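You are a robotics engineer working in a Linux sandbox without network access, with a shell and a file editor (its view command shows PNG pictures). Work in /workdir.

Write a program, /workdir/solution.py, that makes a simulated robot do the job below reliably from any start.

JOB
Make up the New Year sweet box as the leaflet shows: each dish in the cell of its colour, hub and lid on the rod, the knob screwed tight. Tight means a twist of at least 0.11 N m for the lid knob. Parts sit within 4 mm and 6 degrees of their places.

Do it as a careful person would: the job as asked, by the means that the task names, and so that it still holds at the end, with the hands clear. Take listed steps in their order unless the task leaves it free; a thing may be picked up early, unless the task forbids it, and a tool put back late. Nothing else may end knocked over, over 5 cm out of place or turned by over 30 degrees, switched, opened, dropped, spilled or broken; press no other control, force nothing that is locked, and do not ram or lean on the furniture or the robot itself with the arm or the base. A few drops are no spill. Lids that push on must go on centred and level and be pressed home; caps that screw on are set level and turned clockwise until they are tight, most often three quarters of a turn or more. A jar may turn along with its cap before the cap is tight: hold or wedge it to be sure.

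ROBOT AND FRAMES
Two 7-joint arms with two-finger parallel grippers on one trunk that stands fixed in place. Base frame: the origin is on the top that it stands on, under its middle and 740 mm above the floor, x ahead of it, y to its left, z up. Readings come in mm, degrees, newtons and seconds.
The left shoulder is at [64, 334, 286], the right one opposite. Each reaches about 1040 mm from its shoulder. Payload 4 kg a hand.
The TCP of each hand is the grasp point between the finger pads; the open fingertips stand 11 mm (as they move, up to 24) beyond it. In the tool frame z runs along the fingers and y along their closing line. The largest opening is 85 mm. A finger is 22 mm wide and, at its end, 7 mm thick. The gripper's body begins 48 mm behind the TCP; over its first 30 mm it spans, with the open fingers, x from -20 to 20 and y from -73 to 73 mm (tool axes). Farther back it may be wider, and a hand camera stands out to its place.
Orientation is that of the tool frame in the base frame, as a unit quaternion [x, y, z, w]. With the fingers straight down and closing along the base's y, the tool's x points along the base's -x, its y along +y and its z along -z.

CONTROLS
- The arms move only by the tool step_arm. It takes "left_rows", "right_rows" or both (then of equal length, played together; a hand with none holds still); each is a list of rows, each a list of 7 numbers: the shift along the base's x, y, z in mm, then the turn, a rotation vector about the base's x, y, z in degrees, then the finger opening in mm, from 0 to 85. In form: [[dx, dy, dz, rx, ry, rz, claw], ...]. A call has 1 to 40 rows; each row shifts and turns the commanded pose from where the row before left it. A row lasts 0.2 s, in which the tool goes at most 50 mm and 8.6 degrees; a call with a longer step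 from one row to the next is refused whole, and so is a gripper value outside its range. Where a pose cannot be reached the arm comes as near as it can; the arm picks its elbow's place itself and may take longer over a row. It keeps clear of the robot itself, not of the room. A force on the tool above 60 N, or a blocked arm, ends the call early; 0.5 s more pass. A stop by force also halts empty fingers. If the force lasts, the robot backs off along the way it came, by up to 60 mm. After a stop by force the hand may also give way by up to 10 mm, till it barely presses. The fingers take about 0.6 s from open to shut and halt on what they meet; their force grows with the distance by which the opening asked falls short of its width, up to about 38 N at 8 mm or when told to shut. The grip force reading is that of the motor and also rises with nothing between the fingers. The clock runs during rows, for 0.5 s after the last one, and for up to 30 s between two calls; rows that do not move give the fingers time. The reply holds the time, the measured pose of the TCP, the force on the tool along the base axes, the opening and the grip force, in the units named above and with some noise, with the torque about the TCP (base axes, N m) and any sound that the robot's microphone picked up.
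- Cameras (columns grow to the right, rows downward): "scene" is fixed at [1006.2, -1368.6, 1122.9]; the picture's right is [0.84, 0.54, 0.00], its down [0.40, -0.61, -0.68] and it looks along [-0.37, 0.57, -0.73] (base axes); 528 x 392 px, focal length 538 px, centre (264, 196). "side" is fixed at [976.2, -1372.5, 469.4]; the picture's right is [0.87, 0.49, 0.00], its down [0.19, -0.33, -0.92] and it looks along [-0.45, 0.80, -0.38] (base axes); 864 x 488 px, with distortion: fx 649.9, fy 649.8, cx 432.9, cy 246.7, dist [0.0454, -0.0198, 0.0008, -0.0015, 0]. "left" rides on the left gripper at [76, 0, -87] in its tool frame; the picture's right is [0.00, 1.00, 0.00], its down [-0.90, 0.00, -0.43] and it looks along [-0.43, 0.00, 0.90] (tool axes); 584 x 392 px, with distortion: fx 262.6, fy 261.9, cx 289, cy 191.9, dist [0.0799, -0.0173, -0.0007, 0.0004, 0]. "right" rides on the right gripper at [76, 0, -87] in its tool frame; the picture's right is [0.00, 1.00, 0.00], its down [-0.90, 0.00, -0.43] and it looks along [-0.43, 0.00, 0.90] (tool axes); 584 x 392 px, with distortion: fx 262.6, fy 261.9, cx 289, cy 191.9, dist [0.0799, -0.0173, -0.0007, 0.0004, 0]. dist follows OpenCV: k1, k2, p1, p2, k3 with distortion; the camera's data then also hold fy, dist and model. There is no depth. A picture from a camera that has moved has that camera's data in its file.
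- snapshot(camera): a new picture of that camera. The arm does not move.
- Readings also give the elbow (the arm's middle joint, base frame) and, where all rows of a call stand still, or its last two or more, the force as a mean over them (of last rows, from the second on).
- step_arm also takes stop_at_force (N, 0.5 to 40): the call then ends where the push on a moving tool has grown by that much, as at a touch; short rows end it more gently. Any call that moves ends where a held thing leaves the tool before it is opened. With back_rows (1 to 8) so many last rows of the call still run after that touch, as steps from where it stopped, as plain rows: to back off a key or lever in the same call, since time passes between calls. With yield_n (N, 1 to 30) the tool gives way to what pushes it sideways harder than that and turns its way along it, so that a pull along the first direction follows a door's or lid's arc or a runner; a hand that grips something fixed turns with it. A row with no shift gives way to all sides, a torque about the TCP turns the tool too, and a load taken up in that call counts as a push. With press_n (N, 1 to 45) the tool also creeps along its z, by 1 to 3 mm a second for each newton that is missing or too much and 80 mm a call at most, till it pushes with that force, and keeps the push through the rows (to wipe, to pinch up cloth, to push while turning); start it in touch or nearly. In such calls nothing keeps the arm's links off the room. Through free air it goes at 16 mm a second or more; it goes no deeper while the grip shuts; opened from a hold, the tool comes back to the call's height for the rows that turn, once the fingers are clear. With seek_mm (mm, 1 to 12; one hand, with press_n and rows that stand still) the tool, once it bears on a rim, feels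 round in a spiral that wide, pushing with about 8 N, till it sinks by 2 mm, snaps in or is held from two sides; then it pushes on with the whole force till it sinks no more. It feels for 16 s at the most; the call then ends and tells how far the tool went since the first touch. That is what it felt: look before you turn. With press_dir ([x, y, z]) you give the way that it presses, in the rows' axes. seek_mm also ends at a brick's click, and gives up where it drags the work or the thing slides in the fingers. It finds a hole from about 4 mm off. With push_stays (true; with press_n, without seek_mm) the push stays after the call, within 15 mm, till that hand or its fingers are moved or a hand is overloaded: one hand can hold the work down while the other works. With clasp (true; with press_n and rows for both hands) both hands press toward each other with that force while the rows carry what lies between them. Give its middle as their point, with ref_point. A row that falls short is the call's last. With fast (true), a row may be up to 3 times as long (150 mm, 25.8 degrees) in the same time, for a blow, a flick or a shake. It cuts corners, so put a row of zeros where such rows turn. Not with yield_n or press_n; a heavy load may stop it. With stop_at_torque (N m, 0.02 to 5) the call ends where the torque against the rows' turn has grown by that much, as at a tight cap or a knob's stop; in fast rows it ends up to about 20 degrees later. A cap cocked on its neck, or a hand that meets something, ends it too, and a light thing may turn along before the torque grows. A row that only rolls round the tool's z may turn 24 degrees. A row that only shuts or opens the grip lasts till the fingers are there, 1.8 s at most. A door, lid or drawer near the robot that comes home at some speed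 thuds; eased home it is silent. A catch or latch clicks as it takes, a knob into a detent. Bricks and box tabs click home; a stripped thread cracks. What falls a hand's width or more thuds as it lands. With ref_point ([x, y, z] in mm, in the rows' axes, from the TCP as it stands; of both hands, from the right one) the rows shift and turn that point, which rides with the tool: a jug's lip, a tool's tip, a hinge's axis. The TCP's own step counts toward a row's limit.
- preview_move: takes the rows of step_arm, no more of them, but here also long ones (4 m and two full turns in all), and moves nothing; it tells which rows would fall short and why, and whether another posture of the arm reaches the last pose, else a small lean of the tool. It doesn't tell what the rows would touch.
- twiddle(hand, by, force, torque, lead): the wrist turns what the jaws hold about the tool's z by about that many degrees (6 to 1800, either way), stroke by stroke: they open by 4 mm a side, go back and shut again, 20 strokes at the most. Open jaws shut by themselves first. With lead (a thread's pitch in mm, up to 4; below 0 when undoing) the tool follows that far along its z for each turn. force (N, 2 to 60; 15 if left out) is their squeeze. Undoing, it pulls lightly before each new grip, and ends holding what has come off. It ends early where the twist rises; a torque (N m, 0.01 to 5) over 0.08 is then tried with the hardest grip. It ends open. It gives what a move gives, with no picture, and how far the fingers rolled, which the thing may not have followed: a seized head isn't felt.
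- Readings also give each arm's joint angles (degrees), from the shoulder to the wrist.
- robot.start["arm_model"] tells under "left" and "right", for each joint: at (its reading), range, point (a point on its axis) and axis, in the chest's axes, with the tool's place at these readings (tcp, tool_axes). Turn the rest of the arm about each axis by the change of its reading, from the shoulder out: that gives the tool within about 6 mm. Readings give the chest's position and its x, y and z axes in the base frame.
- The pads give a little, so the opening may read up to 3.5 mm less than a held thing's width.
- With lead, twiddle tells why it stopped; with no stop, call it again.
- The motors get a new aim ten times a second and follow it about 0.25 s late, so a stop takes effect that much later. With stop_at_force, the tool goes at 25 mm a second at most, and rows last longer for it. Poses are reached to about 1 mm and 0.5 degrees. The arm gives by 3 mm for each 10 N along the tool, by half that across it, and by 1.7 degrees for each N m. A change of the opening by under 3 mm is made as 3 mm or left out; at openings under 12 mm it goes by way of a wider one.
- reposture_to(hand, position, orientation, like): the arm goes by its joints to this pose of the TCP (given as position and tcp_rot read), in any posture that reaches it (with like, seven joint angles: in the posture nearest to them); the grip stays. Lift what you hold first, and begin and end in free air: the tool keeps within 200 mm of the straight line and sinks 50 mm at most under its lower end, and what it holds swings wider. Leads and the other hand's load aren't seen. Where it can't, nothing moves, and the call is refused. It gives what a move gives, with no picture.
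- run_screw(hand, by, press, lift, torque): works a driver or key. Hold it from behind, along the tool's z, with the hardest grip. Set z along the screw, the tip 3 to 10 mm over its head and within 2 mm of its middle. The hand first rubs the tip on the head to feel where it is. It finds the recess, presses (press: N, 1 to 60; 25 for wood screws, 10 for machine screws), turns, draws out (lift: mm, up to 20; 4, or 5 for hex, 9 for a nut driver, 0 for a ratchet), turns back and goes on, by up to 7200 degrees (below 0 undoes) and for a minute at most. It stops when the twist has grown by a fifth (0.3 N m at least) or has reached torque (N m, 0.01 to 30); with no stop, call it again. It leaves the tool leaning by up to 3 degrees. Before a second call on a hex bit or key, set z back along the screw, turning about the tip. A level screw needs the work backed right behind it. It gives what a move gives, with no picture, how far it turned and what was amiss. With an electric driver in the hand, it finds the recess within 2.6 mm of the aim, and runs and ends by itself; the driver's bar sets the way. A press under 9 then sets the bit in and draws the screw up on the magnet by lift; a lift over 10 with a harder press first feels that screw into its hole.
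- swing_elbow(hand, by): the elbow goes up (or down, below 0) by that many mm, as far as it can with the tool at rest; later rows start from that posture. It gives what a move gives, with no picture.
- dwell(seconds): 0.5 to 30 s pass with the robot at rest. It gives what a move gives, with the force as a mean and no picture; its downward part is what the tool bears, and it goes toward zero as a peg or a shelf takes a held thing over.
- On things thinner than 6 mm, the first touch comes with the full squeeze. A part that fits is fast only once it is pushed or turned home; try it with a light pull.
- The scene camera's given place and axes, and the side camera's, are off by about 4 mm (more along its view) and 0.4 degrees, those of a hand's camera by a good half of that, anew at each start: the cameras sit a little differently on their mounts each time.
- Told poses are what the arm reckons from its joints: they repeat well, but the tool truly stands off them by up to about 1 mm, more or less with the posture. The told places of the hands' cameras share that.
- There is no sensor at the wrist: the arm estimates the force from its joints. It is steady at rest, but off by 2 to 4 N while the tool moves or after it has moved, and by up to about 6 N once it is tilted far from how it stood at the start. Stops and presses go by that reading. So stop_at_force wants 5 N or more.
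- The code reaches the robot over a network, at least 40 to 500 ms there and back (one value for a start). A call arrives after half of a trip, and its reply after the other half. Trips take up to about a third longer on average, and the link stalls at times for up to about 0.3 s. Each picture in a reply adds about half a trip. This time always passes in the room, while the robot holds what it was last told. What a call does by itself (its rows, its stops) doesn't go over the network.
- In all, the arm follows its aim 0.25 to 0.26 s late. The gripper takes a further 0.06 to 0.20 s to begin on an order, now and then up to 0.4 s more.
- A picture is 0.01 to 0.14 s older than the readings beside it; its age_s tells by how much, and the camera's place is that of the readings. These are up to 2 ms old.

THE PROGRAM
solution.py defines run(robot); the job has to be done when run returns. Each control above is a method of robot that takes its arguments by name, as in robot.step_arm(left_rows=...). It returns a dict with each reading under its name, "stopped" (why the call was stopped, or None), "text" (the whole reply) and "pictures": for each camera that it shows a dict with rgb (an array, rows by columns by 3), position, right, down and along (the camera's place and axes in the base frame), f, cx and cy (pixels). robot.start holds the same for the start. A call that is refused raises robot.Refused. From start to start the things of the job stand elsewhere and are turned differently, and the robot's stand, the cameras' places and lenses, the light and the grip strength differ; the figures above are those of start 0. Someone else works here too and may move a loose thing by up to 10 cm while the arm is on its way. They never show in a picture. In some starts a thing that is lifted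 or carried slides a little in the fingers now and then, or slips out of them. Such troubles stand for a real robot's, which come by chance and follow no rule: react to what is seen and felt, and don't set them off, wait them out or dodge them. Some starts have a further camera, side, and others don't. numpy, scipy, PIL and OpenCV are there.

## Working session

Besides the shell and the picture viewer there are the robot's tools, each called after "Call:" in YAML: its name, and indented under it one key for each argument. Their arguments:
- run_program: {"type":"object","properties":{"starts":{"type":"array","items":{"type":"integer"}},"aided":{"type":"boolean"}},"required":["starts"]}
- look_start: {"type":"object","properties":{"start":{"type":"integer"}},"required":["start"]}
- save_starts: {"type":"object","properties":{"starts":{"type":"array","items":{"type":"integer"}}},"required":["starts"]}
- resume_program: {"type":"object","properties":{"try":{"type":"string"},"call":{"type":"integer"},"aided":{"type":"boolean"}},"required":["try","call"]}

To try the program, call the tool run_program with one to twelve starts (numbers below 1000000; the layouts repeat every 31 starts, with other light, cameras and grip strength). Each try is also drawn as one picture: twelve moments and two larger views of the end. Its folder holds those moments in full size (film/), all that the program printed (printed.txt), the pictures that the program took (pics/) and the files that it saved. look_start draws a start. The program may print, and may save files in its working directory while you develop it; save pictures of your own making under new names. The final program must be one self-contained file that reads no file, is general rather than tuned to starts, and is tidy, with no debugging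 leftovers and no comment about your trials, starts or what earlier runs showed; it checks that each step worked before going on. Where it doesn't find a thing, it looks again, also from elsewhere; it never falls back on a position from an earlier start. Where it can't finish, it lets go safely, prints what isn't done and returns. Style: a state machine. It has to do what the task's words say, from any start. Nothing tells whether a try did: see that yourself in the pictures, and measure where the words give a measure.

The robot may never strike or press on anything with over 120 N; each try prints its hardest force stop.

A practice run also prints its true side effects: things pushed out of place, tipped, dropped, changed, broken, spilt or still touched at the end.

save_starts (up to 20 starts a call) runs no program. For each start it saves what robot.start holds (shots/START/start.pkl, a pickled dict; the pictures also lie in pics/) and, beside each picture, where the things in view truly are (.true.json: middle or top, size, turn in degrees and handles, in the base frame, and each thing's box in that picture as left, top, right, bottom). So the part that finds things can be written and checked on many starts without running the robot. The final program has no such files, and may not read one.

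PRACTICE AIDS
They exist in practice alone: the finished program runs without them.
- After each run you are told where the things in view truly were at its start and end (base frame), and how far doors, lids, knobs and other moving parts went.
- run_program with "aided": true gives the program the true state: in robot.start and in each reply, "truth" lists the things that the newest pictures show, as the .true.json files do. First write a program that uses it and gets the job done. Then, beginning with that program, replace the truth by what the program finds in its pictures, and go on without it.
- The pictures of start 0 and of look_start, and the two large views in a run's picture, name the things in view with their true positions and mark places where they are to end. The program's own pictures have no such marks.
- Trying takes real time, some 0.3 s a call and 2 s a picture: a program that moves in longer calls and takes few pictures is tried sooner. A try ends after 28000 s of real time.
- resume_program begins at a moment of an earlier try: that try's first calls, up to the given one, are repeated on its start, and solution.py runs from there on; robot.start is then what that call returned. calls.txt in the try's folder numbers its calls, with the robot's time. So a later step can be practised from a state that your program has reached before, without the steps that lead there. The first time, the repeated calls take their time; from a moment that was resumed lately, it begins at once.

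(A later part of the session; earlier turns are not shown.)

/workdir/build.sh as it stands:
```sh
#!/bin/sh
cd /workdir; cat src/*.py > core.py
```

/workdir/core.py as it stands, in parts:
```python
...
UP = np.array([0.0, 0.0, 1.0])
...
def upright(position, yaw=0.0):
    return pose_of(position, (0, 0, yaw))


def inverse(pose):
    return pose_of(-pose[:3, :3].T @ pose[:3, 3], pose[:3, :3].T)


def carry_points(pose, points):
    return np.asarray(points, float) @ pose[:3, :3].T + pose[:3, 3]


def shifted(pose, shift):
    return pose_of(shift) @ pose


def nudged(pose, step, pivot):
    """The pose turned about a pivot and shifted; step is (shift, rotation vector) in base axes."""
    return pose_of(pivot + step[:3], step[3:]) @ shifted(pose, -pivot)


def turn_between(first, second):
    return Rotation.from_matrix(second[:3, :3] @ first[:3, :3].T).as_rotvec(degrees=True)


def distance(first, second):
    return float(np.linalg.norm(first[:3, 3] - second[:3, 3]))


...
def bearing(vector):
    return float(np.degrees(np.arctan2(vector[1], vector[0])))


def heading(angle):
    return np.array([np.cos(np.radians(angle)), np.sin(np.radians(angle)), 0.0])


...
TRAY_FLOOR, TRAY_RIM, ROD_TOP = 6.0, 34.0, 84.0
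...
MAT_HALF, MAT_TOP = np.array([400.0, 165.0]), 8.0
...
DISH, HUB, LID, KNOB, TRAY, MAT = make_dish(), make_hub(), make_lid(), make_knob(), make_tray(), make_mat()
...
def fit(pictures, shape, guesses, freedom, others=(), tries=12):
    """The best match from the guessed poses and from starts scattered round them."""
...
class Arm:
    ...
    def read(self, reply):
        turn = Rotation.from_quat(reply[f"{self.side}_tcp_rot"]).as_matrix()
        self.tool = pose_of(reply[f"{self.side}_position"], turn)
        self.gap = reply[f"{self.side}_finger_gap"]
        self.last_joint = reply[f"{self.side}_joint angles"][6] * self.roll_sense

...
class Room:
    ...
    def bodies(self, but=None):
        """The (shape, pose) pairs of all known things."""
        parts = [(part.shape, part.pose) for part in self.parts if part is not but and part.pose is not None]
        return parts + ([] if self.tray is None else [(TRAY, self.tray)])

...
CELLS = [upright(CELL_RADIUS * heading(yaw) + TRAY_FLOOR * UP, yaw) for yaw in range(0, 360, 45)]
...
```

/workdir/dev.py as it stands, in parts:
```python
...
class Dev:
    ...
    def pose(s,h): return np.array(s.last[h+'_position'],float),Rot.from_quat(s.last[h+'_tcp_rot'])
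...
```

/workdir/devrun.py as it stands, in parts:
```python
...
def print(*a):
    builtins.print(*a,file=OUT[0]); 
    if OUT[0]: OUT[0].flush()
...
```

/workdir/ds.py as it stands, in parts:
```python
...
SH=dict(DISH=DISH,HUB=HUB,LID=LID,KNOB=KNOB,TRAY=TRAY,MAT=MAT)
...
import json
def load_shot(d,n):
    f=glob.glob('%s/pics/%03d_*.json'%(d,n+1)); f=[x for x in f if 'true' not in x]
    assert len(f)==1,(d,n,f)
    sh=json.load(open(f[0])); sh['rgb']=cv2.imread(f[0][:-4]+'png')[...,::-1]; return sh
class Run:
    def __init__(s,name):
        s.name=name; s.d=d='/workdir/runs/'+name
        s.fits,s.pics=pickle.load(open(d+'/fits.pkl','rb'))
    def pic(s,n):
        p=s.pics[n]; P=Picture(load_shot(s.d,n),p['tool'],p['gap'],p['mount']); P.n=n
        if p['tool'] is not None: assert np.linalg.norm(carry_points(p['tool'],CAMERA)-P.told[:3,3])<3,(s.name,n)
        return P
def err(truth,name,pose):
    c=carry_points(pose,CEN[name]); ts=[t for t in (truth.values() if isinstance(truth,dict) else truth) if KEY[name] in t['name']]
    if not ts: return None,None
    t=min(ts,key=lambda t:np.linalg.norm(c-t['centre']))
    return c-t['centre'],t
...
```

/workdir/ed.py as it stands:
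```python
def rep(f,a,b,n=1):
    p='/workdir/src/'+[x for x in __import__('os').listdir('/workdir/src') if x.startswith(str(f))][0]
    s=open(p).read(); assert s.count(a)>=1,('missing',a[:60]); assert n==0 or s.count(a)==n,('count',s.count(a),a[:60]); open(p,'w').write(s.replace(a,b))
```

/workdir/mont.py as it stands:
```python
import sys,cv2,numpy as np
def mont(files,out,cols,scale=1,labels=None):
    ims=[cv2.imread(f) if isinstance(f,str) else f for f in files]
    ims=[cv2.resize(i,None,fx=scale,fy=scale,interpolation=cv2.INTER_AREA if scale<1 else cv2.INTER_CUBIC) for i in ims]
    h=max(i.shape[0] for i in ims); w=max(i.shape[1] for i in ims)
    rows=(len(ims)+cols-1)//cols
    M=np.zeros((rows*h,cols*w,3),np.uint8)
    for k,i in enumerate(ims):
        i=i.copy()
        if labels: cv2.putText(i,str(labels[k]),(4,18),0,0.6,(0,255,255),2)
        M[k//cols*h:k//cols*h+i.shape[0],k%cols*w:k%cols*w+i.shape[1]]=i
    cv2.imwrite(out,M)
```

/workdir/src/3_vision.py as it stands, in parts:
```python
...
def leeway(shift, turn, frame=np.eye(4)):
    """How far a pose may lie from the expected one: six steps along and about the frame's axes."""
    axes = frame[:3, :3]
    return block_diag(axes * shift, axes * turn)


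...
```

```bash
cd /workdir; python3 - <<'E'
s=open('/workdir/ds.py').read()
a=s.index('def load_shot'); b=s.index('class Run:')
s=s[:a]+'''_IDX={}
def load_shot(d,n):
    if d not in _IDX:
        calls=[int(l.split()[0]) for l in open(d+'/calls.txt') if 'snapshot' in l]
        fs=sorted([x for x in glob.glob(d+'/pics/*.png') if not os.path.basename(x).startswith('000')],key=lambda x:int(os.path.basename(x).split('_')[0]))
        _IDX[d]=dict(zip(calls,fs))
    f=_IDX[d][n]
    sh=json.load(open(f[:-3]+'json')); sh['rgb']=cv2.imread(f)[...,::-1]; return sh
'''+s[b:]
open('/workdir/ds.py','w').write(s)
E
python3 - <<'E'
from ds import *
import glob
for d in sorted(glob.glob('runs/014_*')):
    R=Run(d[5:]); ok=0
    for n in R.pics:
        if n: R.pic(n); ok+=1
    print(d,ok,len(R.fits))
E
python3 - <<'E'
from ds import *
import glob
for d in sorted(glob.glob('runs/014_*')):
    R=Run(d[5:]); print(d)
    out=[]
    for f in R.fits:
        if f['who']=='follow_tray':
            e,t=err(f['truth'],f['shape'],f['pose'])
            y=bearing(f['pose'][:3,0])
            out.append('%s%s %.1f/%.2f/%d[%.1f,%.1f]'%(f['caller'][0],f['shape'][0] if f['shape']=='LID' else '',(y+22.5)%45-22.5,f['merit'],f['count'],*e[:2]))
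    print('  ',' '.join(out))
E
```

```text
runs/014_start10 77 272
runs/014_start13 83 271
runs/014_start19 92 365
runs/014_start22 74 262
runs/014_start26 120 468
runs/014_start29 82 279
runs/014_start3 72 260
runs/014_start4 72 256
runs/014_start6 80 340
runs/014_start8 77 256
runs/014_start10
   p 0.3/0.77/303[-0.3,-0.5] c 0.2/0.80/284[-0.6,-0.8] p 0.3/0.75/255[0.1,-0.8] c 0.2/0.75/230[-0.3,-0.7] p 0.2/0.75/274[-0.4,-1.1] c 0.1/0.76/250[-0.4,-1.1] p 0.3/0.78/195[-0.7,-1.1] c 0.2/0.73/199[-0.4,-0.9] p 0.1/0.69/165[-0.9,-1.3] c 0.0/0.75/190[-0.8,-1.5] p -0.1/0.65/67[-1.0,-1.7] c 0.0/0.71/104[-0.8,-1.7] p 0.2/0.73/154[-0.7,-0.7] c 0.2/0.69/155[-0.7,-1.0] p -0.1/0.68/123[-0.8,-0.5] c 0.2/0.65/149[-0.9,-0.1] p 0.3/0.70/111[-0.5,-0.6] c 0.2/0.57/108[-0.6,-0.6] r 0.2/0.65/225[-0.5,-0.9] p 0.6/0.70/119[-0.6,-1.1] pL 0.6/0.62/157[-0.0,-1.3] cL 0.6/0.61/178[-0.4,-0.7] sL 0.6/0.65/162[-0.3,-0.6] sL 0.5/0.65/178[-1.2,-1.2]
runs/014_start13
   p -0.0/0.80/316[0.2,-0.7] c -0.0/0.81/299[0.3,-0.6] p -0.0/0.76/299[0.0,-0.7] c -0.0/0.75/259[-0.1,-0.8] p 0.1/0.78/204[0.1,-0.4] c 0.2/0.75/183[0.2,-0.7] p 0.0/0.81/236[-0.1,-0.5] c -0.0/0.74/225[-0.0,-0.3] p 0.3/0.68/175[0.2,-0.7] c 0.1/0.67/160[0.2,-0.8] p 0.0/0.72/213[0.4,-0.5] c -0.0/0.69/202[0.2,-0.3] p -0.0/0.69/185[0.2,-0.4] c -0.0/0.71/200[0.0,-0.2] p 0.0/0.70/174[-0.1,-0.7] c 0.1/0.68/142[0.5,-0.6] p 0.0/0.65/115[0.0,-0.9] c 0.5/0.56/107[-1.0,-0.8] r -0.1/0.68/213[-0.0,-0.5] p 0.0/0.65/140[0.2,-0.8] pL 0.1/0.61/159[-0.3,-0.3] cL 0.1/0.63/182[-0.6,-1.0] sL 0.0/0.61/163[-0.2,-0.9] sL 0.1/0.62/175[-0.7,-0.9]
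runs/014_start19
   p -0.1/0.85/295[-0.3,-0.8] c -0.1/0.84/261[-0.4,-0.9] p -0.2/0.80/204[-0.3,-1.0] c -0.2/0.80/193[-0.5,-1.1] p -0.2/0.83/241[-0.2,-0.6] c -0.2/0.78/229[-0.2,-0.6] p -0.2/0.80/230[-0.3,-0.3] c -0.2/0.74/216[-0.3,-0.4] p -0.3/0.83/191[-0.5,-0.6] c -0.2/0.77/153[-0.6,-0.4] p -0.4/0.76/188[-0.3,-0.5] c -0.8/0.60/163[-0.2,-0.5] p -0.2/0.78/149[-0.3,-0.5] c 0.5/0.70/111[-0.1,-0.1] p -0.3/0.72/131[-0.8,-1.0] c 0.9/0.65/104[-0.2,-0.7] p 0.9/0.67/117[0.0,-0.9] c 1.0/0.60/96[-0.0,-1.0] r 0.8/0.70/221[-0.4,-0.7] p -0.1/0.75/126[-0.6,-0.6] pL -0.1/0.61/140[-1.2,-0.3] cL -0.1/0.62/158[-1.2,-0.3] sL -0.0/0.63/159[-0.6,-0.2] sL -0.1/0.60/175[-0.5,-0.8]
runs/014_start22
   p 0.2/0.86/313[0.3,-0.5] c 0.2/0.86/293[0.4,-0.3] p 0.2/0.85/268[0.2,-0.9] c 0.2/0.82/239[0.2,-1.0] p 0.2/0.80/221[-0.0,-0.9] c 0.1/0.80/220[-0.1,-1.0] p 0.2/0.80/180[-0.3,-0.3] c -1.3/0.65/169[-0.5,-0.6] p 0.3/0.80/215[-0.1,0.3] c 0.3/0.78/196[-0.2,0.4] p 0.2/0.85/171[-0.2,-0.2] c 0.4/0.74/132[-0.2,-0.5] p 0.2/0.79/172[0.4,-0.3] c 0.3/0.71/162[0.2,-0.3] p 0.2/0.79/144[-0.1,-0.4] c 0.2/0.68/143[-0.1,-0.6] p 0.2/0.78/140[0.1,-0.5] c 0.2/0.71/129[-0.2,-0.6] r 0.3/0.73/219[0.0,-0.5] p 0.5/0.73/133[0.1,-0.3] pL 0.5/0.66/148[-1.0,-0.7] cL 0.5/0.63/174[-0.2,0.3] sL 0.5/0.61/159[0.5,0.3] sL 0.5/0.63/174[0.5,-0.0]
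runs/014_start26
   p -0.0/0.86/323[0.3,0.3] c 0.1/0.85/308[0.2,0.3] p 0.0/0.81/216[0.1,0.2] c -0.0/0.81/240[0.1,0.4] p -0.1/0.81/134[0.3,0.4] c -0.1/0.80/136[0.3,0.5] p 0.0/0.84/281[0.3,-0.1] c -0.0/0.86/257[0.4,-0.1] p 0.0/0.76/148[0.4,0.0] c -0.6/0.73/128[0.3,0.1] p -0.1/0.79/216[0.5,0.1] c -0.1/0.78/201[0.6,0.2] p -0.0/0.78/190[0.1,0.4] c -0.1/0.69/179[0.3,0.3] p -0.0/0.76/160[0.2,0.1] c 0.2/0.71/133[0.4,-0.1] p -0.0/0.79/114[-0.0,0.1] c 1.5/0.75/130[0.1,0.1] r 2.3/0.71/217[0.4,0.4] c 2.3/0.71/226[0.4,0.4] r 2.3/0.67/230[0.6,0.5] c 2.3/0.68/224[0.6,0.5] r 2.4/0.67/228[0.5,0.6] c 2.4/0.68/220[0.5,0.6] r 2.4/0.69/232[0.5,0.5] c 2.5/0.69/224[0.5,0.4] p 2.7/0.71/104[0.3,0.5] c 2.7/0.67/92[0.2,0.2] p 2.1/0.73/134[0.3,0.3] c 2.0/0.72/125[0.2,0.3] r 2.0/0.69/228[0.3,0.5] c 1.9/0.68/229[0.4,0.5] p 1.6/0.70/104[0.4,0.4] c 2.5/0.63/131[0.7,0.2] r 2.4/0.67/232[0.3,0.4] c 2.5/0.68/230[0.3,0.4] r 2.5/0.64/228[0.4,0.7] c 2.2/0.65/224[0.4,0.7] r 2.4/0.64/233[0.5,0.6] p 1.7/0.65/129[0.2,0.9] pL 1.7/0.68/159[0.4,0.0] cL 1.6/0.70/181[0.5,0.7] sL 1.6/0.65/164[0.8,0.6] sL 1.6/0.71/175[0.2,0.2]
runs/014_start29
   p 0.1/0.79/319[-0.1,-1.3] c 0.1/0.77/305[0.1,-0.9] p 0.0/0.71/250[-0.0,-1.3] c 0.0/0.68/229[-0.1,-1.1] p -0.1/0.71/272[0.2,-1.5] c -0.1/0.70/254[-0.0,-1.2] p 0.0/0.73/249[-0.2,-1.0] c -0.1/0.74/250[-0.2,-1.4] p -0.2/0.66/136[0.1,-1.2] c -0.2/0.71/155[-0.2,-1.2] p 0.1/0.74/190[0.2,-1.2] c -0.2/0.66/179[-0.3,-1.0] p 0.7/0.74/128[0.1,-1.5] c 1.0/0.71/129[0.1,-1.4] p 0.0/0.71/156[0.1,-1.1] c -0.0/0.65/144[0.5,-1.3] p 0.1/0.63/97[0.0,-0.9] c 0.8/0.69/104[0.4,-1.0] r 0.5/0.65/226[-0.2,-1.3] c 0.3/0.66/221[-0.1,-1.2] r 0.1/0.62/229[-0.1,-1.2] c 0.1/0.62/223[-0.0,-1.2] r 0.5/0.63/229[-0.0,-1.3] p 0.3/0.63/130[-0.2,-1.5] pL 0.4/0.58/161[0.4,-0.6] cL 0.4/0.63/184[-0.2,-1.0] sL 0.4/0.65/164[-0.2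,-0.9] sL 0.5/0.63/177[0.2,-1.1]
runs/014_start3
   p 0.2/0.88/315[0.0,-0.2] c 0.3/0.86/300[0.1,0.0] p 0.2/0.88/308[0.1,-0.2] c 0.2/0.86/276[0.2,-0.4] p 0.1/0.83/197[-0.2,-0.0] c 0.1/0.81/196[-0.1,-0.2] p 0.0/0.75/71[-0.3,-0.1] c 0.1/0.76/101[-0.6,0.1] p 0.3/0.81/224[0.1,0.1] c 0.3/0.79/203[0.1,0.1] p 0.2/0.82/157[-0.1,0.2] c 0.4/0.75/131[-0.1,0.1] p 0.3/0.77/179[0.3,-0.1] c 0.3/0.72/162[0.3,0.3] p 0.1/0.79/155[-0.0,-0.2] c 0.1/0.72/154[0.0,-0.0] p 0.2/0.80/146[-0.1,-0.3] c 0.1/0.76/135[0.0,-0.2] r 0.0/0.73/223[-0.2,-0.2] p 0.2/0.76/155[0.2,-0.1] pL 0.3/0.64/156[0.1,0.7] cL 0.3/0.69/179[0.3,0.5] sL 0.3/0.65/165[0.0,0.7] sL 0.4/0.67/178[-0.4,0.5]
runs/014_start4
   p -0.1/0.86/320[0.5,0.7] c -0.0/0.86/305[0.4,0.6] p -0.1/0.87/320[0.6,0.3] c -0.1/0.84/292[0.7,0.6] p -0.1/0.82/294[0.8,0.4] c -0.1/0.78/267[0.5,0.5] p -0.0/0.83/168[0.5,0.3] c 0.0/0.65/179[0.6,0.5] p -0.1/0.74/134[0.6,0.1] c -1.0/0.77/156[0.6,0.2] p 0.0/0.79/190[0.4,0.3] c 0.1/0.75/185[0.7,0.5] p -0.1/0.80/183[0.5,0.1] c -0.0/0.78/203[0.4,-0.0] p -0.1/0.77/123[0.3,0.2] c 1.6/0.74/135[0.1,0.1] p 1.8/0.65/123[0.3,0.0] c 1.1/0.74/132[0.2,0.2] r 1.4/0.69/226[0.3,0.5] p 1.4/0.64/139[0.6,0.8] pL 1.3/0.62/154[0.7,1.2] cL 1.3/0.68/182[0.9,0.9] sL 1.4/0.64/165[1.0,0.9] sL 1.4/0.69/178[1.0,1.2]
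runs/014_start6
   p 0.1/0.83/318[-0.2,-0.7] c 0.1/0.81/309[0.0,-0.6] p -0.0/0.80/306[-0.1,-1.0] c -0.0/0.76/295[-0.0,-0.9] p 0.1/0.81/235[-0.1,-0.8] c 0.0/0.74/223[0.1,-1.0] p 0.0/0.84/235[0.1,-0.5] c -0.0/0.75/230[-0.1,-0.8] p 0.1/0.75/177[0.3,-0.7] c 0.2/0.65/163[0.1,-0.9] p 0.1/0.78/239[0.3,-0.4] c -0.0/0.75/216[0.0,-0.5] p -0.1/0.76/218[0.0,-0.7] c -0.1/0.77/206[0.1,-0.7] p -0.0/0.72/157[-0.0,-0.7] c -0.1/0.64/151[0.2,-0.6] p 0.1/0.62/124[0.2,-0.6] c 0.4/0.63/123[0.1,-0.6] r -0.1/0.70/233[0.2,-0.5] p -0.2/0.67/144[-0.1,-0.8] pL -0.2/0.69/150[-0.2,-0.1] cL -0.2/0.65/172[0.8,-1.0] sL -0.2/0.65/167[0.3,-1.2] sL -0.2/0.66/177[0.3,-1.1]
runs/014_start8
   p 0.1/0.83/312[-0.2,-0.1] c 0.1/0.82/296[-0.2,-0.2] p 0.0/0.76/205[0.1,-0.0] c -0.1/0.77/202[-0.0,-0.3] p 0.0/0.81/212[0.1,-0.2] c -0.0/0.78/216[0.1,-0.4] p 0.2/0.59/32[0.2,-0.0] c -0.2/0.74/58[0.1,-0.3] p 0.2/0.74/217[-0.1,0.3] c 0.2/0.74/199[-0.0,0.2] p 0.1/0.82/226[0.2,0.2] c 0.0/0.78/211[0.1,0.1] p -0.0/0.79/183[0.1,-0.0] c 0.1/0.77/196[0.2,-0.0] p 0.0/0.77/120[0.0,-0.2] c 0.1/0.72/140[0.1,-0.1] p -0.1/0.78/128[0.2,-0.1] c -0.3/0.68/105[0.4,-0.2] r -0.0/0.68/223[-0.1,-0.1] p 0.1/0.62/133[-0.4,0.2] pL 0.1/0.65/154[0.0,0.1] cL -0.0/0.66/183[0.2,0.2] sL -0.0/0.63/162[0.5,0.5] sL -0.1/0.65/175[0.0,-0.0]
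```

```bash
cd /workdir; python3 - <<'E'
from ed import rep
rep(2,'''def turned_edges(edges, yaw):
    turn = upright((0, 0, 0), yaw)
    return np.c_[carry_points(turn, edges[:, :3]), carry_points(turn, edges[:, 3:])]
''','''def carry_edges(pose, edges):
    return np.c_[carry_points(pose, edges[:, :3]), edges[:, 3:] @ pose[:3, :3].T]


def turned_edges(edges, yaw):
    return carry_edges(upright((0, 0, 0), yaw), edges)
''')
rep(2,'''CELL_RADIUS = 66.8 ''','''@dataclass(frozen=True, eq=False)
class Assembly:
    """Several shapes that are matched as one; members are (shape, pose in the assembly's frame) pairs."""
    members: list
    deck: float

    def outline(self, eye):
        return np.vstack([carry_edges(pose, shape.outline(carry_points(inverse(pose), eye))) for shape, pose in self.members])

    def hides(self, points, eye):
        frames = [(shape, inverse(pose)) for shape, pose in self.members]
        return np.any([shape.hides(carry_points(local, points), carry_points(local, eye)) for shape, local in frames], axis=0)


CELL_RADIUS = 66.8 ''')
E
./build.sh; cat > e2.py <<'E'
from ds import *
import glob,time
tot={'old':[], 'new':[]}
for d in sorted(glob.glob('runs/014_*')):
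    R=Run(d[5:]); out=[]; cur=None
    for f in R.fits:
        if f['who']!='follow_tray': continue
        if cur is None: cur=f['tray']
        placed=[(SH[a],inverse(f['tray'])@b) for a,b in f['others'] if any(np.allclose(b,c) for _,c in f['bodies'])]
        rest=[(SH[a],b) for a,b in f['others'] if not any(np.allclose(b,c) for _,c in f['bodies'])]
        if f['shape']=='LID': placed.append((LID,upright(TRAY_RIM*UP)))
        A=Assembly([(TRAY,np.eye(4))]+placed,TRAY_RIM)
        level=upright((*cur[:2,3],MAT_TOP),bearing(cur[:3,0]))
        t0=time.time()
        m=fit([R.pic(f['pics'][0])],A,[level],leeway((1.5,1.5,.5),(.1,.1,1)),rest,tries=6); cur=m.pose
        e0,_=err(f['truth'],f['shape'],f['pose']); e,t=err(f['truth'],'TRAY',m.pose)
        y=bearing(m.pose[:3,0])
        out.append('%s%s %.1f/%.2f[%.1f,%.1f]'%(f['caller'][0],f['shape'][0] if f['shape']=='LID' else '',(y+22.5)%45-22.5,m.merit,*e[:2]))
        tot['old'].append(e0[:2]); tot['new'].append(e[:2])
    print(d,' '.join(out[10:]),'%.2fs'%(time.time()-t0))
for k,v in tot.items(): v=np.linalg.norm(v,axis=1); print(k,v.mean().round(2),np.percentile(v,95).round(2),v.max().round(2))
E
python3 e2.py
```

```text
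runs/014_start10 p 0.0/0.73[-1.0,-1.7] c 0.1/0.69[-0.7,-1.8] p 0.1/0.68[-0.7,-0.9] c 0.0/0.65[-0.7,-1.2] p 0.0/0.68[-0.7,-0.4] c 0.1/0.69[-0.8,-0.2] p 0.2/0.64[-0.4,-0.8] c 0.1/0.61[-0.5,-0.7] r 0.1/0.70[-0.6,-1.0] p 0.1/0.67[-0.5,-1.2] pL 0.2/0.62[-0.1,-0.9] cL 0.2/0.64[-0.5,-1.2] sL 0.1/0.62[-0.4,-1.1] sL -0.5/0.64[-0.3,-0.5] 0.48s
runs/014_start13 p 0.0/0.61[0.5,-0.4] c -0.0/0.57[0.3,-0.3] p -0.0/0.61[0.3,-0.4] c -0.0/0.64[0.1,-0.2] p 0.1/0.58[0.3,-0.9] c 0.1/0.56[0.8,-0.7] p -0.0/0.58[0.1,-0.9] c -0.0/0.50[-0.2,-0.6] r 0.1/0.66[0.4,-0.8] p 0.2/0.63[0.3,-1.0] pL -0.0/0.52[0.5,-0.9] cL -0.0/0.60[0.0,-0.5] sL 0.0/0.58[-0.1,-0.4] sL -0.0/0.62[-0.0,-0.3] 0.52s
runs/014_start19 p -0.2/0.72[-0.4,-0.5] c -0.3/0.63[-0.3,-0.4] p -0.1/0.73[-0.5,-0.6] c -0.1/0.70[-0.5,-0.5] p -0.2/0.70[-0.8,-1.1] c -0.1/0.67[-0.7,-0.9] p -0.2/0.69[-0.3,-0.8] c -0.2/0.64[-0.3,-1.0] r -0.1/0.74[-0.6,-0.9] p -0.1/0.71[-0.8,-0.8] pL -0.1/0.64[-1.2,-0.6] cL -0.1/0.69[-1.2,-0.7] sL -0.1/0.69[-0.6,-0.7] sL -0.2/0.68[-0.4,-0.8] 0.50s
runs/014_start22 p 0.1/0.75[-0.1,-0.2] c 0.2/0.70[-0.1,-0.6] p 0.2/0.71[0.3,-0.3] c 0.1/0.67[0.2,-0.4] p 0.2/0.65[-0.2,-0.5] c 0.2/0.62[0.0,-0.6] p 0.2/0.69[0.0,-0.8] c 0.1/0.65[-0.3,-0.9] r 0.2/0.76[-0.1,-0.7] p 0.1/0.74[0.1,-0.3] pL 0.2/0.63[-0.3,-0.5] cL 0.1/0.70[-0.7,-0.5] sL 0.1/0.67[-0.3,-0.6] sL 0.1/0.70[-0.4,0.0] 0.52s
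runs/014_start26 p 0.2/0.67[0.4,-0.1] c 0.2/0.64[0.5,-0.2] p 0.1/0.70[0.2,0.4] c 0.0/0.66[0.3,0.3] p 0.1/0.69[0.2,-0.2] c 0.0/0.67[0.4,-0.4] p 0.1/0.79[0.0,0.0] c 0.2/0.76[0.2,-0.1] r 0.0/0.74[0.5,0.0] c 0.1/0.73[0.5,0.0] r -0.0/0.74[0.7,0.0] c -0.1/0.76[0.8,-0.0] r 0.0/0.74[0.6,0.2] c 0.1/0.75[0.7,0.2] r -0.1/0.73[0.6,0.0] c 0.0/0.74[0.7,0.1] p 0.1/0.74[0.5,0.3] c 0.1/0.71[0.6,0.1] p 0.1/0.73[0.7,-0.0] c 0.1/0.70[0.6,0.2] r 0.1/0.72[0.7,0.2] c 0.1/0.75[0.7,0.2] p 0.3/0.70[1.0,0.3] c 0.3/0.71[1.1,0.2] r 0.1/0.73[0.7,0.0] c 0.2/0.72[0.7,0.0] r 0.1/0.72[0.9,0.1] c 0.1/0.70[0.9,0.1] r 0.1/0.72[0.8,0.1] p 0.2/0.66[0.6,0.4] pL 0.2/0.61[0.6,-0.0] cL 0.2/0.66[0.7,0.5] sL 0.3/0.64[1.5,0.6] sL 0.2/0.67[0.5,0.2] 0.52s
runs/014_start29 p 0.0/0.64[0.3,-1.1] c 0.0/0.60[0.1,-0.8] p 0.1/0.67[0.2,-1.1] c 0.1/0.65[0.1,-1.1] p 0.2/0.64[0.4,-1.0] c 0.1/0.61[0.8,-1.2] p 0.2/0.69[0.0,-1.0] c 0.1/0.62[0.3,-1.1] r 0.1/0.67[0.4,-1.0] c 0.1/0.67[0.5,-1.1] r 0.0/0.68[0.4,-1.2] c 0.1/0.67[0.5,-1.3] r 0.1/0.69[0.3,-1.1] p 0.0/0.65[0.5,-1.3] pL 0.1/0.57[0.1,-0.8] cL 0.1/0.62[0.3,-1.2] sL 0.1/0.58[0.7,-1.2] sL 0.1/0.63[0.1,-0.5] 0.49s
runs/014_start3 p 0.3/0.66[-0.0,0.0] c 0.3/0.61[0.0,-0.1] p 0.3/0.70[0.5,-0.2] c 0.3/0.67[0.5,0.2] p 0.4/0.68[0.2,-0.3] c 0.4/0.65[0.3,-0.2] p 0.2/0.69[0.1,-0.6] c 0.2/0.66[0.1,-0.5] r 0.2/0.74[0.1,-0.5] p 0.3/0.71[0.5,-0.2] pL 0.3/0.60[0.3,-0.2] cL 0.3/0.65[0.4,-0.4] sL 0.3/0.62[0.1,-0.3] sL 0.2/0.66[-0.2,0.6] 0.51s
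runs/014_start4 p -0.0/0.70[0.5,0.1] c -0.1/0.66[0.6,0.2] p -0.1/0.74[0.5,0.0] c -0.0/0.73[0.4,-0.1] p -0.0/0.77[0.6,0.1] c -0.2/0.73[0.4,0.1] p -0.0/0.71[0.6,-0.1] c -0.0/0.70[0.5,0.2] r -0.1/0.72[0.6,0.2] p -0.1/0.71[0.8,0.1] pL -0.0/0.62[0.6,0.5] cL -0.0/0.66[0.8,0.2] sL -0.1/0.62[0.9,0.3] sL -0.0/0.66[0.7,0.7] 0.51s
runs/014_start6 p 0.1/0.65[0.4,-0.4] c -0.0/0.63[0.2,-0.4] p 0.3/0.65[0.4,-0.7] c 0.2/0.64[0.5,-0.8] p -0.1/0.62[-0.1,-0.9] c -0.0/0.61[0.3,-0.8] p 0.5/0.66[0.1,-0.5] c 0.4/0.65[-0.0,-0.4] r 0.3/0.64[0.1,-0.6] p 0.2/0.63[0.1,-1.1] pL 0.1/0.49[-0.2,-0.6] cL 0.1/0.56[-0.1,-0.7] sL 0.2/0.52[-0.6,-0.8] sL 0.2/0.57[-0.4,-0.6] 0.49s
runs/014_start8 p 0.1/0.73[0.3,0.1] c -0.1/0.70[0.2,0.1] p -0.0/0.75[0.2,-0.0] c 0.1/0.71[0.3,-0.0] p 0.1/0.75[0.4,-0.2] c 0.0/0.73[0.4,-0.2] p -0.1/0.71[0.5,-0.2] c -0.1/0.68[0.7,-0.3] r -0.0/0.74[0.5,-0.2] p -0.1/0.69[0.4,0.2] pL -0.0/0.62[0.4,0.2] cL 0.0/0.66[0.3,0.3] sL -0.0/0.63[0.7,0.3] sL 0.0/0.68[0.4,-0.1] 0.50s
old 0.7 1.34 1.95
new 0.74 1.36 1.99
```

```bash
cd /workdir; cat > e3.py <<'E'
from ds import *
import glob,time
from multiprocessing import Pool
def work(d):
    R=Run(d[5:]); cur=None; rows=[]
    rng=np.random.default_rng(1)
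    for f in R.fits:
        if f['who']=='follow_tray':
            if cur is None: cur=f['tray']
            placed=[(SH[a],inverse(f['tray'])@b) for a,b in f['others'] if any(np.allclose(b,c) for _,c in f['bodies'])]
            rest=[(SH[a],b) for a,b in f['others'] if not any(np.allclose(b,c) for _,c in f['bodies'])]
            if f['shape']=='LID': placed.append((LID,upright(TRAY_RIM*UP)))
            A=Assembly([(TRAY,np.eye(4))]+placed,TRAY_RIM)
            cur=fit([R.pic(f['pics'][0])],A,[upright((*cur[:2,3],MAT_TOP),bearing(cur[:3,0]))],leeway((1.5,1.5,.5),(.1,.1,1)),rest,tries=6).pose
        if f['who']=='sits_well':
            M=cur@inverse(f['tray']); seat=M@f['guesses'][0]; sh=SH[f['shape']]; P=[R.pic(n) for n in f['pics']]
            others=[(SH[a],M@b) for a,b in f['others']]
            res=[]
            for bad in (0,1):
                if bad and f['caller']=='review': continue
                s=seat
                if bad:
                    if sh is DISH:
                        w=rng.uniform(0,360); s=nudged(seat,np.r_[rng.normal(size=2)*1.5,-5,8*heading(w)],seat[:3,3])
                    else: s=shifted(seat,-5*UP)
                a=fit(P,sh,[s],leeway((1,1,.3),(.1,.1,1.5 if sh.symmetry else .1)),others)
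                b=fit(P,sh,[s],leeway((3,3,4),(5,5,4 if sh.symmetry else .1)),others,tries=30)
                e,t=err(f['truth'],f['shape'],seat)
                rows.append((d[9:],f['caller'],f['shape'],f['pics'],bad,a.merit,b.merit,distance(a.pose,s),np.linalg.norm(turn_between(a.pose,s)),distance(b.pose,s),np.linalg.norm(turn_between(b.pose,s)),a.count,e,t['tilt']))
    return rows
if __name__=='__main__':
    rows=sum(Pool(2).map(work,sorted(glob.glob('runs/014_*'))),[]); pickle.dump(rows,open('/tmp/e3.pkl','wb'))
E
OMP_NUM_THREADS=1 python3 e3.py; cat > /tmp/s.py <<'E'
import pickle,numpy as np
rows=pickle.load(open('/tmp/e3.pkl','rb'))
for sh in ('DISH','HUB','LID','KNOB'):
  for c in ('check','review','screw'):
    for bad in (0,1):
        r=[x for x in rows if x[2]==sh and x[4]==bad and x[1]==c]
        if not r: continue
        A=np.array([x[5:12] for x in r],float); q=lambda v:np.percentile(v,[0,5,50,95,100]).round(2)
        print(sh,c,bad,len(r),'seated',q(A[:,0]),'gain',q(A[:,1]-A[:,0]),'d',q(A[:,2])[3:],q(A[:,3])[3:],'free',q(A[:,4])[[0,1,3,4]],q(A[:,5])[[0,1,3,4]])
for x in rows:
    if not x[4] and (x[6]-x[5]>.07 or x[5]<.45): print(x[:4],np.round(x[5:12],2),x[12].round(1),x[13])
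E
python3 /tmp/s.py
```

```text
DISH check 0 101 seated [0.6  0.66 0.76 0.82 0.85] gain [-0.01  0.    0.01  0.05  0.06] d [1.39 2.33] [0.51 1.54] free [0.17 0.3  3.64 6.58] [0.12 0.18 3.91 6.14]
DISH check 1 101 seated [0.28 0.33 0.42 0.55 0.6 ] gain [0.07 0.13 0.32 0.43 0.47] d [2.62 2.99] [2.02 2.48] free [ 3.09  4.04  8.12 10.8 ] [ 1.16  2.56  9.49 10.84]
DISH review 0 115 seated [0.6  0.69 0.78 0.83 0.85] gain [-0.01  0.    0.02  0.05  0.1 ] d [1.29 2.34] [0.43 1.42] free [0.24 0.5  3.89 5.96] [0.14 0.19 2.01 4.97]
HUB check 0 10 seated [0.59 0.59 0.61 0.62 0.63] gain [0.01 0.02 0.02 0.06 0.06] d [0.87 0.87] [0.03 0.04] free [0.63 0.78 1.17 1.17] [0.59 0.63 1.19 1.31]
HUB check 1 10 seated [0.4  0.41 0.45 0.48 0.48] gain [0.15 0.16 0.18 0.22 0.23] d [1.43 1.44] [0.02 0.02] free [3.79 4.07 5.14 5.15] [0.53 0.55 1.19 1.31]
HUB review 0 19 seated [0.6  0.61 0.68 0.72 0.72] gain [0.03 0.03 0.07 0.11 0.13] d [0.67 0.68] [0.02 0.02] free [0.59 0.88 2.33 2.62] [1.13 1.39 2.59 2.63]
LID check 0 10 seated [0.58 0.58 0.6  0.69 0.71] gain [0.01 0.01 0.02 0.05 0.05] d [1.42 1.62] [0.06 0.07] free [0.46 0.47 1.65 1.78] [0.23 0.25 0.51 0.54]
LID check 1 10 seated [0.34 0.35 0.42 0.48 0.48] gain [0.12 0.13 0.26 0.29 0.29] d [1.65 1.75] [0.11 0.11] free [1.6  2.84 5.69 5.89] [0.02 0.06 0.48 0.49]
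KNOB check 0 10 seated [0.51 0.52 0.55 0.6  0.61] gain [0.01 0.01 0.04 0.06 0.06] d [0.57 0.61] [0. 0.] free [1.01 1.08 2.46 2.54] [0.12 0.31 1.94 2.02]
KNOB check 1 10 seated [0.32 0.34 0.43 0.54 0.55] gain [0.04 0.05 0.16 0.26 0.26] d [1.75 1.81] [0. 0.] free [2.57 3.58 6.3  6.41] [0.26 0.62 2.18 2.45]
KNOB screw 0 10 seated [0.58 0.58 0.63 0.67 0.67] gain [0.   0.   0.02 0.04 0.05] d [0.54 0.55] [0.01 0.01] free [0.16 0.23 1.39 1.52] [0.35 0.56 1.74 1.75]
KNOB screw 1 10 seated [0.38 0.39 0.44 0.51 0.51] gain [0.14 0.14 0.19 0.24 0.26] d [2.49 2.52] [0.01 0.01] free [4.2  4.31 6.1  6.29] [0.46 0.63 1.86 1.94]
('start10', 'review', 'HUB', [263]) [6.10e-01 7.40e-01 6.70e-01 1.00e-02 2.20e+00 2.63e+00 7.00e+01] [ 0.4  0.  -0.7] 0
('start13', 'review', 'HUB', [259]) [6.10e-01 7.10e-01 4.20e-01 2.00e-02 2.20e+00 1.89e+00 7.00e+01] [-0.6 -0.8 -0.7] 0
('start22', 'review', 'HUB', [243]) [6.80e-01 7.70e-01 6.80e-01 1.00e-02 5.90e-01 1.92e+00 7.00e+01] [-1.1 -0.7 -1.6] 0
('start26', 'review', 'HUB', [291]) [6.80e-01 7.60e-01 3.20e-01 1.00e-02 1.13e+00 1.93e+00 7.00e+01] [ 0.5  0.  -0.2] 0
('start29', 'review', 'HUB', [249]) [6.1e-01 7.1e-01 2.1e-01 1.0e-02 2.3e+00 1.9e+00 7.0e+01] [ 0.3 -1.1 -0.5] 0
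('start3', 'review', 'HUB', [227]) [6.80e-01 7.60e-01 9.00e-02 1.00e-02 1.59e+00 2.06e+00 7.00e+01] [ 0.1 -0.5  0.1] 0
('start4', 'review', 'HUB', [234]) [7.00e-01 7.80e-01 4.60e-01 1.00e-02 1.45e+00 2.14e+00 7.00e+01] [-0.4  1.2 -0.4] 0
('start4', 'review', 'DISH', [234]) [6.70e-01 7.80e-01 1.16e+00 3.00e-02 2.03e+00 4.50e-01 1.56e+02] [-0.8  1.4 -0.4] 0
('start6', 'review', 'HUB', [282]) [6.20e-01 7.10e-01 5.00e-01 1.00e-02 1.10e+00 2.58e+00 7.00e+01] [-0.9 -0.6 -0.3] 0
('start8', 'review', 'HUB', [234]) [6.60e-01 7.50e-01 2.20e-01 2.00e-02 1.01e+00 1.84e+00 7.00e+01] [-0.5 -0.2 -0.5] 0
```

```bash
cd /workdir; cat > e4.py <<'E'
# merit of parts that are NOT there
from ds import *
import glob,time
from multiprocessing import Pool
def work(d):
    R=Run(d[5:]); rows=[]; fs=R.fits
    for i,f in enumerate(fs):
        if f['who']!='follow_tray' or f['caller']=='place': continue
        tray=f['tray']; bodies=[(SH[a],b) for a,b in f['others']]+[(TRAY,tray)]
        if f['shape']=='LID': bodies.append((LID,tray@upright(34*UP)))
        P=[R.pic(f['pics'][0])]
        seats=[('DISH',tray@c) for c in CELLS]+[('LID',tray@upright(34*UP))]
        if any(a is LID for a,b in bodies): seats=[('KNOB',tray@upright(77*UP))]
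        if f['caller']=='review': seats=seats[-1:]
        for n,s in seats:
            sh=SH[n]
            if any(a is sh and distance(b,s)<10 for a,b in bodies): continue
            a=fit(P,sh,[s],leeway((1,1,.3),(.1,.1,1.5 if sh.symmetry else .1)),bodies,tries=6)
            b=fit(P,sh,[s],leeway((3,3,4),(5,5,4 if sh.symmetry else .1)),bodies,tries=12)
            rows.append((n,a.merit,b.merit,distance(b.pose,s),a.count))
    # knob seat seen in the lid's check picture
    f=[f for f in fs if f['who']=='sits_well' and f['shape']=='LID'][0]
    s=f['tray']@upright(77*UP); P=[R.pic(f['pics'][0])]; bodies=[(LID,f['pose'])]
    a=fit(P,KNOB,[s],leeway((1,1,.3),(.1,.1,.1)),bodies); b=fit(P,KNOB,[s],leeway((3,3,4),(5,5,.1)),bodies,tries=30); rows.append(('KNOB',a.merit,b.merit,distance(b.pose,s),a.count))
    for f in [f for f in fs if f['who']=='study_tray']:
        s=f['pose']@upright(6*UP); P=[R.pic(f['pics'][0])]; bodies=[(TRAY,f['pose'])]
        a=fit(P,HUB,[s],leeway((1,1,.3),(.1,.1,.1)),bodies); b=fit(P,HUB,[s],leeway((3,3,4),(5,5,.1)),bodies,tries=30); rows.append(('HUB',a.merit,b.merit,distance(b.pose,s),a.count))
    return rows
if __name__=='__main__':
    rows=sum(Pool(2).map(work,sorted(glob.glob('runs/014_*'))),[])
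    for n in ('DISH','HUB','LID','KNOB'):
        A=np.array([r[1:] for r in rows if r[0]==n and r[4]>25]); q=lambda v:np.percentile(v,[0,50,95,100]).round(2)
        print(n,len(A),'seated',q(A[:,0]),'free',q(A[:,1]),'free near',A[A[:,2]<3,1].max(initial=0).round(2))
E
OMP_NUM_THREADS=1 python3 e4.py; python3 - <<'E'
from ds import *
import glob
for d in sorted(glob.glob('runs/014_*')):
    R=Run(d[5:]); last={}
    for f in R.fits:
        for k,t in f['truth'].items():
            if k in last and np.linalg.norm(np.subtract(t['centre'],last[k]['centre']))>4 and t['centre'][2]<34 and last[k]['centre'][2]<34:
                print(d[9:],k[:14],f['who'],f['pics'],(f['part'] or '')[:10],np.round(np.subtract(t['centre'],last[k]['centre'])),t['yaw']-last[k]['yaw'] if t.get('yaw') is not None else '')
            last[k]=t
E
grep -h "twid" runs/014_*/verbose.txt | sed 's/.*q \[[^]]*\]//' | cut -c1-220 | head -8
```

```text
DISH 385 seated [0.15 0.34 0.72 0.81] free [0.22 0.46 0.75 0.82] free near 0.82
HUB 40 seated [0.12 0.18 0.23 0.25] free [0.2  0.28 0.33 0.37] free near 0.27
LID 102 seated [0.26 0.35 0.46 0.53] free [0.31 0.44 0.65 0.72] free near 0.57
KNOB 36 seated [0.02 0.06 0.55 0.58] free [0.2  0.28 0.7  0.71] free near 0.7
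start10 green raisin d sightings [119] green rais [-25. -20.   0.] 0.0
start13 centre hub pick [41] hub [73. 48.  0.] -4.0
start13 end board sightings [49] hub [-25. -25.   0.] 0.0
start13 end board held_pose [59] hub [25. 25.  0.] 0.0
start13 end board sightings [89] green rais [-25. -25.   0.] 0.0
start13 end board held_pose [99] green rais [25. 25.  0.] 0.0
start13 end board pick [133] melon seed [-25. -25.   0.] 0.0
start13 end board held_pose [140] melon seed [25. 25.  0.] 0.0
start13 end board pick [176] haw candy  [-25. -25.   0.] 0.0
start13 end board held_pose [184] haw candy  [25. 25.  0.] 0.0
start13 end board sightings [214] lotus seed [-25. -25.   0.] 0.0
start13 end board held_pose [224] lotus seed [25. 25.  0.] 0.0
start19 green raisin d sightings [93] green rais [-81.  41.   0.] 0.0
start22 green raisin d pick [81] green rais [-24.  47.   0.] 0.0
start22 end board pick [159] haw candy  [-25. -25.   0.] 0.0
start22 end board held_pose [167] haw candy  [25. 25.  0.] 0.0
start22 end board sightings [200] lotus seed [-25. -25.   0.] 0.0
start22 end board held_pose [210] lotus seed [25. 25.  0.] 0.0
start26 end board sightings [84] green rais [25. 25.  0.] 0.0
start26 green raisin d sightings [96] green rais [-16. -54.   0.] 0.0
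start26 end board held_pose [109] green rais [-25. -25.   0.] 0.0
start26 red date dish sightings [154] red date d [-17. -29.   0.] -27.0
start26 end board sightings [217] lotus seed [25. 25.  0.] 0.0
start26 end board held_pose [228] lotus seed [-25. -25.   0.] 0.0
start26 end board pick [242] peanut dis [25. 25.  0.] 0.0
start26 peanut dish sightings [251] peanut dis [136. -43.   0.] 66.0
start26 end board held_pose [261] peanut dis [-25. -25.   0.] 0.0
start26 end board sightings [390] lid [25. 25.  0.] 0.0
start26 end board held_pose [400] lid [-25. -25.   0.] 0.0
start29 end board sightings [79] green rais [-25. -25.   0.] 0.0
start29 end board held_pose [90] green rais [25. 25.  0.] 0.0
start29 end board pick [150] haw candy  [-25. -25.   0.] 0.0
start29 end board held_pose [157] haw candy  [25. 25.  0.] 0.0
start3 end board pick [41] hub [-25. -25.   0.] 0.0
start3 end board held_pose [48] hub [25. 25.  0.] 0.0
start3 end board held_pose [51] hub [-25. -25.   0.] 0.0
start3 end board follow_tray [55] hub [25. 25.  0.] 0.0
start3 end board held_pose [71] kumquat di [-25. -25.   0.] 0.0
start3 end board held_pose [88] green rais [25. 25.  0.] 0.0
start3 end board held_pose [91] green rais [-25. -25.   0.] 0.0
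start3 end board follow_tray [95] green rais [25. 25.  0.] 0.0
start3 end board held_pose [111] melon seed [-25. -25.   0.] 0.0
start3 end board follow_tray [115] melon seed [25. 25.  0.] 0.0
start3 end board held_pose [134] red date d [-25. -25.   0.] 0.0
start3 end board follow_tray [138] red date d [25. 25.  0.] 0.0
start3 end board pick [144] haw candy  [-25. -25.   0.] 0.0
start3 end board held_pose [152] haw candy  [25. 25.  0.] 0.0
start3 end board held_pose [158] haw candy  [-25. -25.   0.] 0.0
start3 end board follow_tray [162] haw candy  [25. 25.  0.] 0.0
start3 end board held_pose [179] dried plum [-25. -25.   0.] 0.0
start3 end board follow_tray [183] dried plum [25. 25.  0.] 0.0
start3 end board sightings [186] lotus seed [-25. -25.   0.] 0.0
start3 end board held_pose [196] lotus seed [25. 25.  0.] 0.0
start3 end board held_pose [200] lotus seed [-25. -25.   0.] 0.0
start3 end board sightings [207] peanut dis [25. 25.  0.] 0.0
start3 end board pick [210] peanut dis [-25. -25.   0.] 0.0
start3 end board held_pose [217] peanut dis [25. 25.  0.] 0.0
start3 end board held_pose [220] peanut dis [-25. -25.   0.] 0.0
start3 end board follow_tray [227] lid [25. 25.  0.] 0.0
start3 end board held_pose [246] lid [-25. -25.   0.] 0.0
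start3 end board sits_well [250] lid [25. 25.  0.] 0.0
start3 end board held_pose [280] knob [-25. -25.   0.] 0.0
start3 end board follow_tray [284] knob [25. 25.  0.] 0.0
start4 end board sightings [79] green rais [25. 25.  0.] 0.0
start4 end board held_pose [89] green rais [-25. -25.   0.] 0.0
start4 end board sightings [142] haw candy  [25. 25.  0.] 0.0
start4 end board held_pose [152] haw candy  [-25. -25.   0.] 0.0
start6 end board held_pose [48] hub [-25. -25.   0.] 0.0
start6 end board follow_tray [52] hub [25. 25.  0.] 0.0
start6 end board held_pose [73] kumquat di [-25. -25.   0.] 0.0
start6 end board held_pose [90] green rais [25. 25.  0.] 0.0
start6 end board held_pose [93] green rais [-25. -25.   0.] 0.0
start6 end board follow_tray [97] green rais [25. 25.  0.] 0.0
start6 melon seed dis sightings [114] melon seed [ 218. -101.    5.] -19.0
start6 end board held_pose [127] melon seed [-25. -25.   0.] 0.0
start6 end board follow_tray [131] melon seed [25. 25.  0.] 0.0
start6 red date dish sightings [146] red date d [-17.   1.  -1.] -23.0
start6 end board held_pose [166] red date d [-25. -25.   0.] 0.0
start6 end board follow_tray [170] red date d [25. 25.  0.] 0.0
start6 end board sightings [173] haw candy  [-25. -25.   0.] 0.0
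start6 haw candy dish sightings [185] haw candy  [ 111. -174.    0.] 84.0
start6 end board sightings [185] haw candy  [25. 25.  0.] 0.0
start6 end board pick [188] haw candy  [-25. -25.   0.] 0.0
start6 end board held_pose [195] haw candy  [25. 25.  0.] 0.0
start6 end board held_pose [198] haw candy  [-25. -25.   0.] 0.0
start6 end board follow_tray [202] haw candy  [25. 25.  0.] 0.0
start6 end board held_pose [218] dried plum [-25. -25.   0.] 0.0
start6 end board follow_tray [222] dried plum [25. 25.  0.] 0.0
start6 end board pick [228] lotus seed [-25. -25.   0.] 0.0
start6 lotus seed dis sightings [237] lotus seed [14. 31.  0.] -2.0
start6 end board sightings [237] lotus seed [25. 25.  0.] 0.0
start6 end board held_pose [254] lotus seed [-25. -25.   0.] 0.0
start6 end board sightings [261] peanut dis [25. 25.  0.] 0.0
start6 end board held_pose [275] peanut dis [-25. -25.   0.] 0.0
start6 end board follow_tray [282] lid [25. 25.  0.] 0.0
start6 end board held_pose [299] lid [-25. -25.   0.] 0.0
start6 end board sits_well [303] lid [25. 25.  0.] 0.0
start6 end board held_pose [338] knob [-25. -25.   0.] 0.0
start6 end board follow_tray [342] knob [25. 25.  0.] 0.0
start8 end board pick [84] green rais [25. 25.  0.] 0.0
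start8 end board held_pose [91] green rais [-25. -25.   0.] 0.0
start8 end board pick [149] haw candy  [25. 25.  0.] 0.0
start8 end board held_pose [156] haw candy  [-25. -25.   0.] 0.0
 ['fingers rolled: 720.0', 'strokes: 5']
 ['fingers rolled: 353.0', 'strokes: 4', 'stopped: the twist at the wrist rose to the torque asked for']
 ['fingers rolled: 1.0', 'strokes: 2', 'stopped: the twist at the wrist rose to the torque asked for']
 ['fingers rolled: 720.0', 'strokes: 5']
 ['fingers rolled: 332.0', 'strokes: 4', 'stopped: the twist at the wrist rose to the torque asked for']
 ['fingers rolled: 1.0', 'strokes: 2', 'stopped: the twist at the wrist rose to the torque asked for']
 ['fingers rolled: 720.0', 'strokes: 5']
 ['fingers rolled: 352.0', 'strokes: 4', 'stopped: the twist at the wrist rose to the torque asked for']
```

```bash
cd /workdir; sed -i 's/distance(b,s)<10/apart(b,s)<10/' e4.py; OMP_NUM_THREADS=1 python3 e4.py; grep -h "twid" runs/01[34]_*/verbose.txt | sed 's/.*rolled: //' | cut -c1-5 | tr '\n' ' '; python3 - <<'E'
from ds import *
import glob
for d in sorted(glob.glob('runs/014_*')):
    R=Run(d[5:]); t=[f['truth'] for f in R.fits if f['part']=='lid'][0]
    print(d[9:],[(k[:5],v['centre'],v['tilt']) for k,v in t.items() if 'knob' in k],[f['who'] for f in R.fits if f['part']=='knob' and f['caller']=='stage'][:1])
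print(sorted(t))
E
```

```text
DISH 307 seated [0.15 0.31 0.46 0.53] free [0.22 0.42 0.57 0.66] free near 0.66
HUB 40 seated [0.12 0.18 0.23 0.25] free [0.2  0.28 0.33 0.37] free near 0.27
LID 102 seated [0.26 0.35 0.46 0.53] free [0.31 0.44 0.65 0.72] free near 0.57
KNOB 29 seated [0.02 0.04 0.56 0.58] free [0.2  0.26 0.7  0.71] free near 0.7
720.0 332.0 2.0', 641.0 427.0 1.0', 720.0 353.0 1.0', 720.0 332.0 1.0', 720.0 352.0 1.0', 720.0 390.0 0.0', 720.0 332.0 1.0', 720.0 332.0 0.0', 720.0 331.0 2.0', 720.0 369.0 16.0' 720.0 332.0 17.0' 720.0 332.0 1.0', start10 [('lid k', [408.0, 10.0, 19.0], 0)] []
start13 [('lid k', [500.0, -798.0, 12.0], 10)] []
start19 [('lid k', [457.0, 338.0, 19.0], 0)] []
start22 [('lid k', [426.0, -701.0, 19.0], 0)] []
start26 [('lid k', [551.0, -848.0, 12.0], 10)] []
start29 [('lid k', [422.0, -719.0, 13.0], 51)] []
start3 [('lid k', [511.0, -820.0, 11.0], 0)] []
start4 [('lid k', [492.0, -725.0, 19.0], 0)] []
start6 [('lid k', [586.0, -796.0, 19.0], 0)] []
start8 [('lid k', [379.0, -692.0, 13.0], 49)] []
['back board', 'bag tray', 'board rack', 'centre hub', 'dried plum dish', 'end board', 'green raisin dish', 'haw candy dish', 'kumquat dish', 'labelled board', 'lid knob', 'lotus seed dish', 'melon seed dish', 'peanut dish', 'red date dish', 'round sweet box', 'sweet box board', 'sweet box leaflet', 'sweet box lid']
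```

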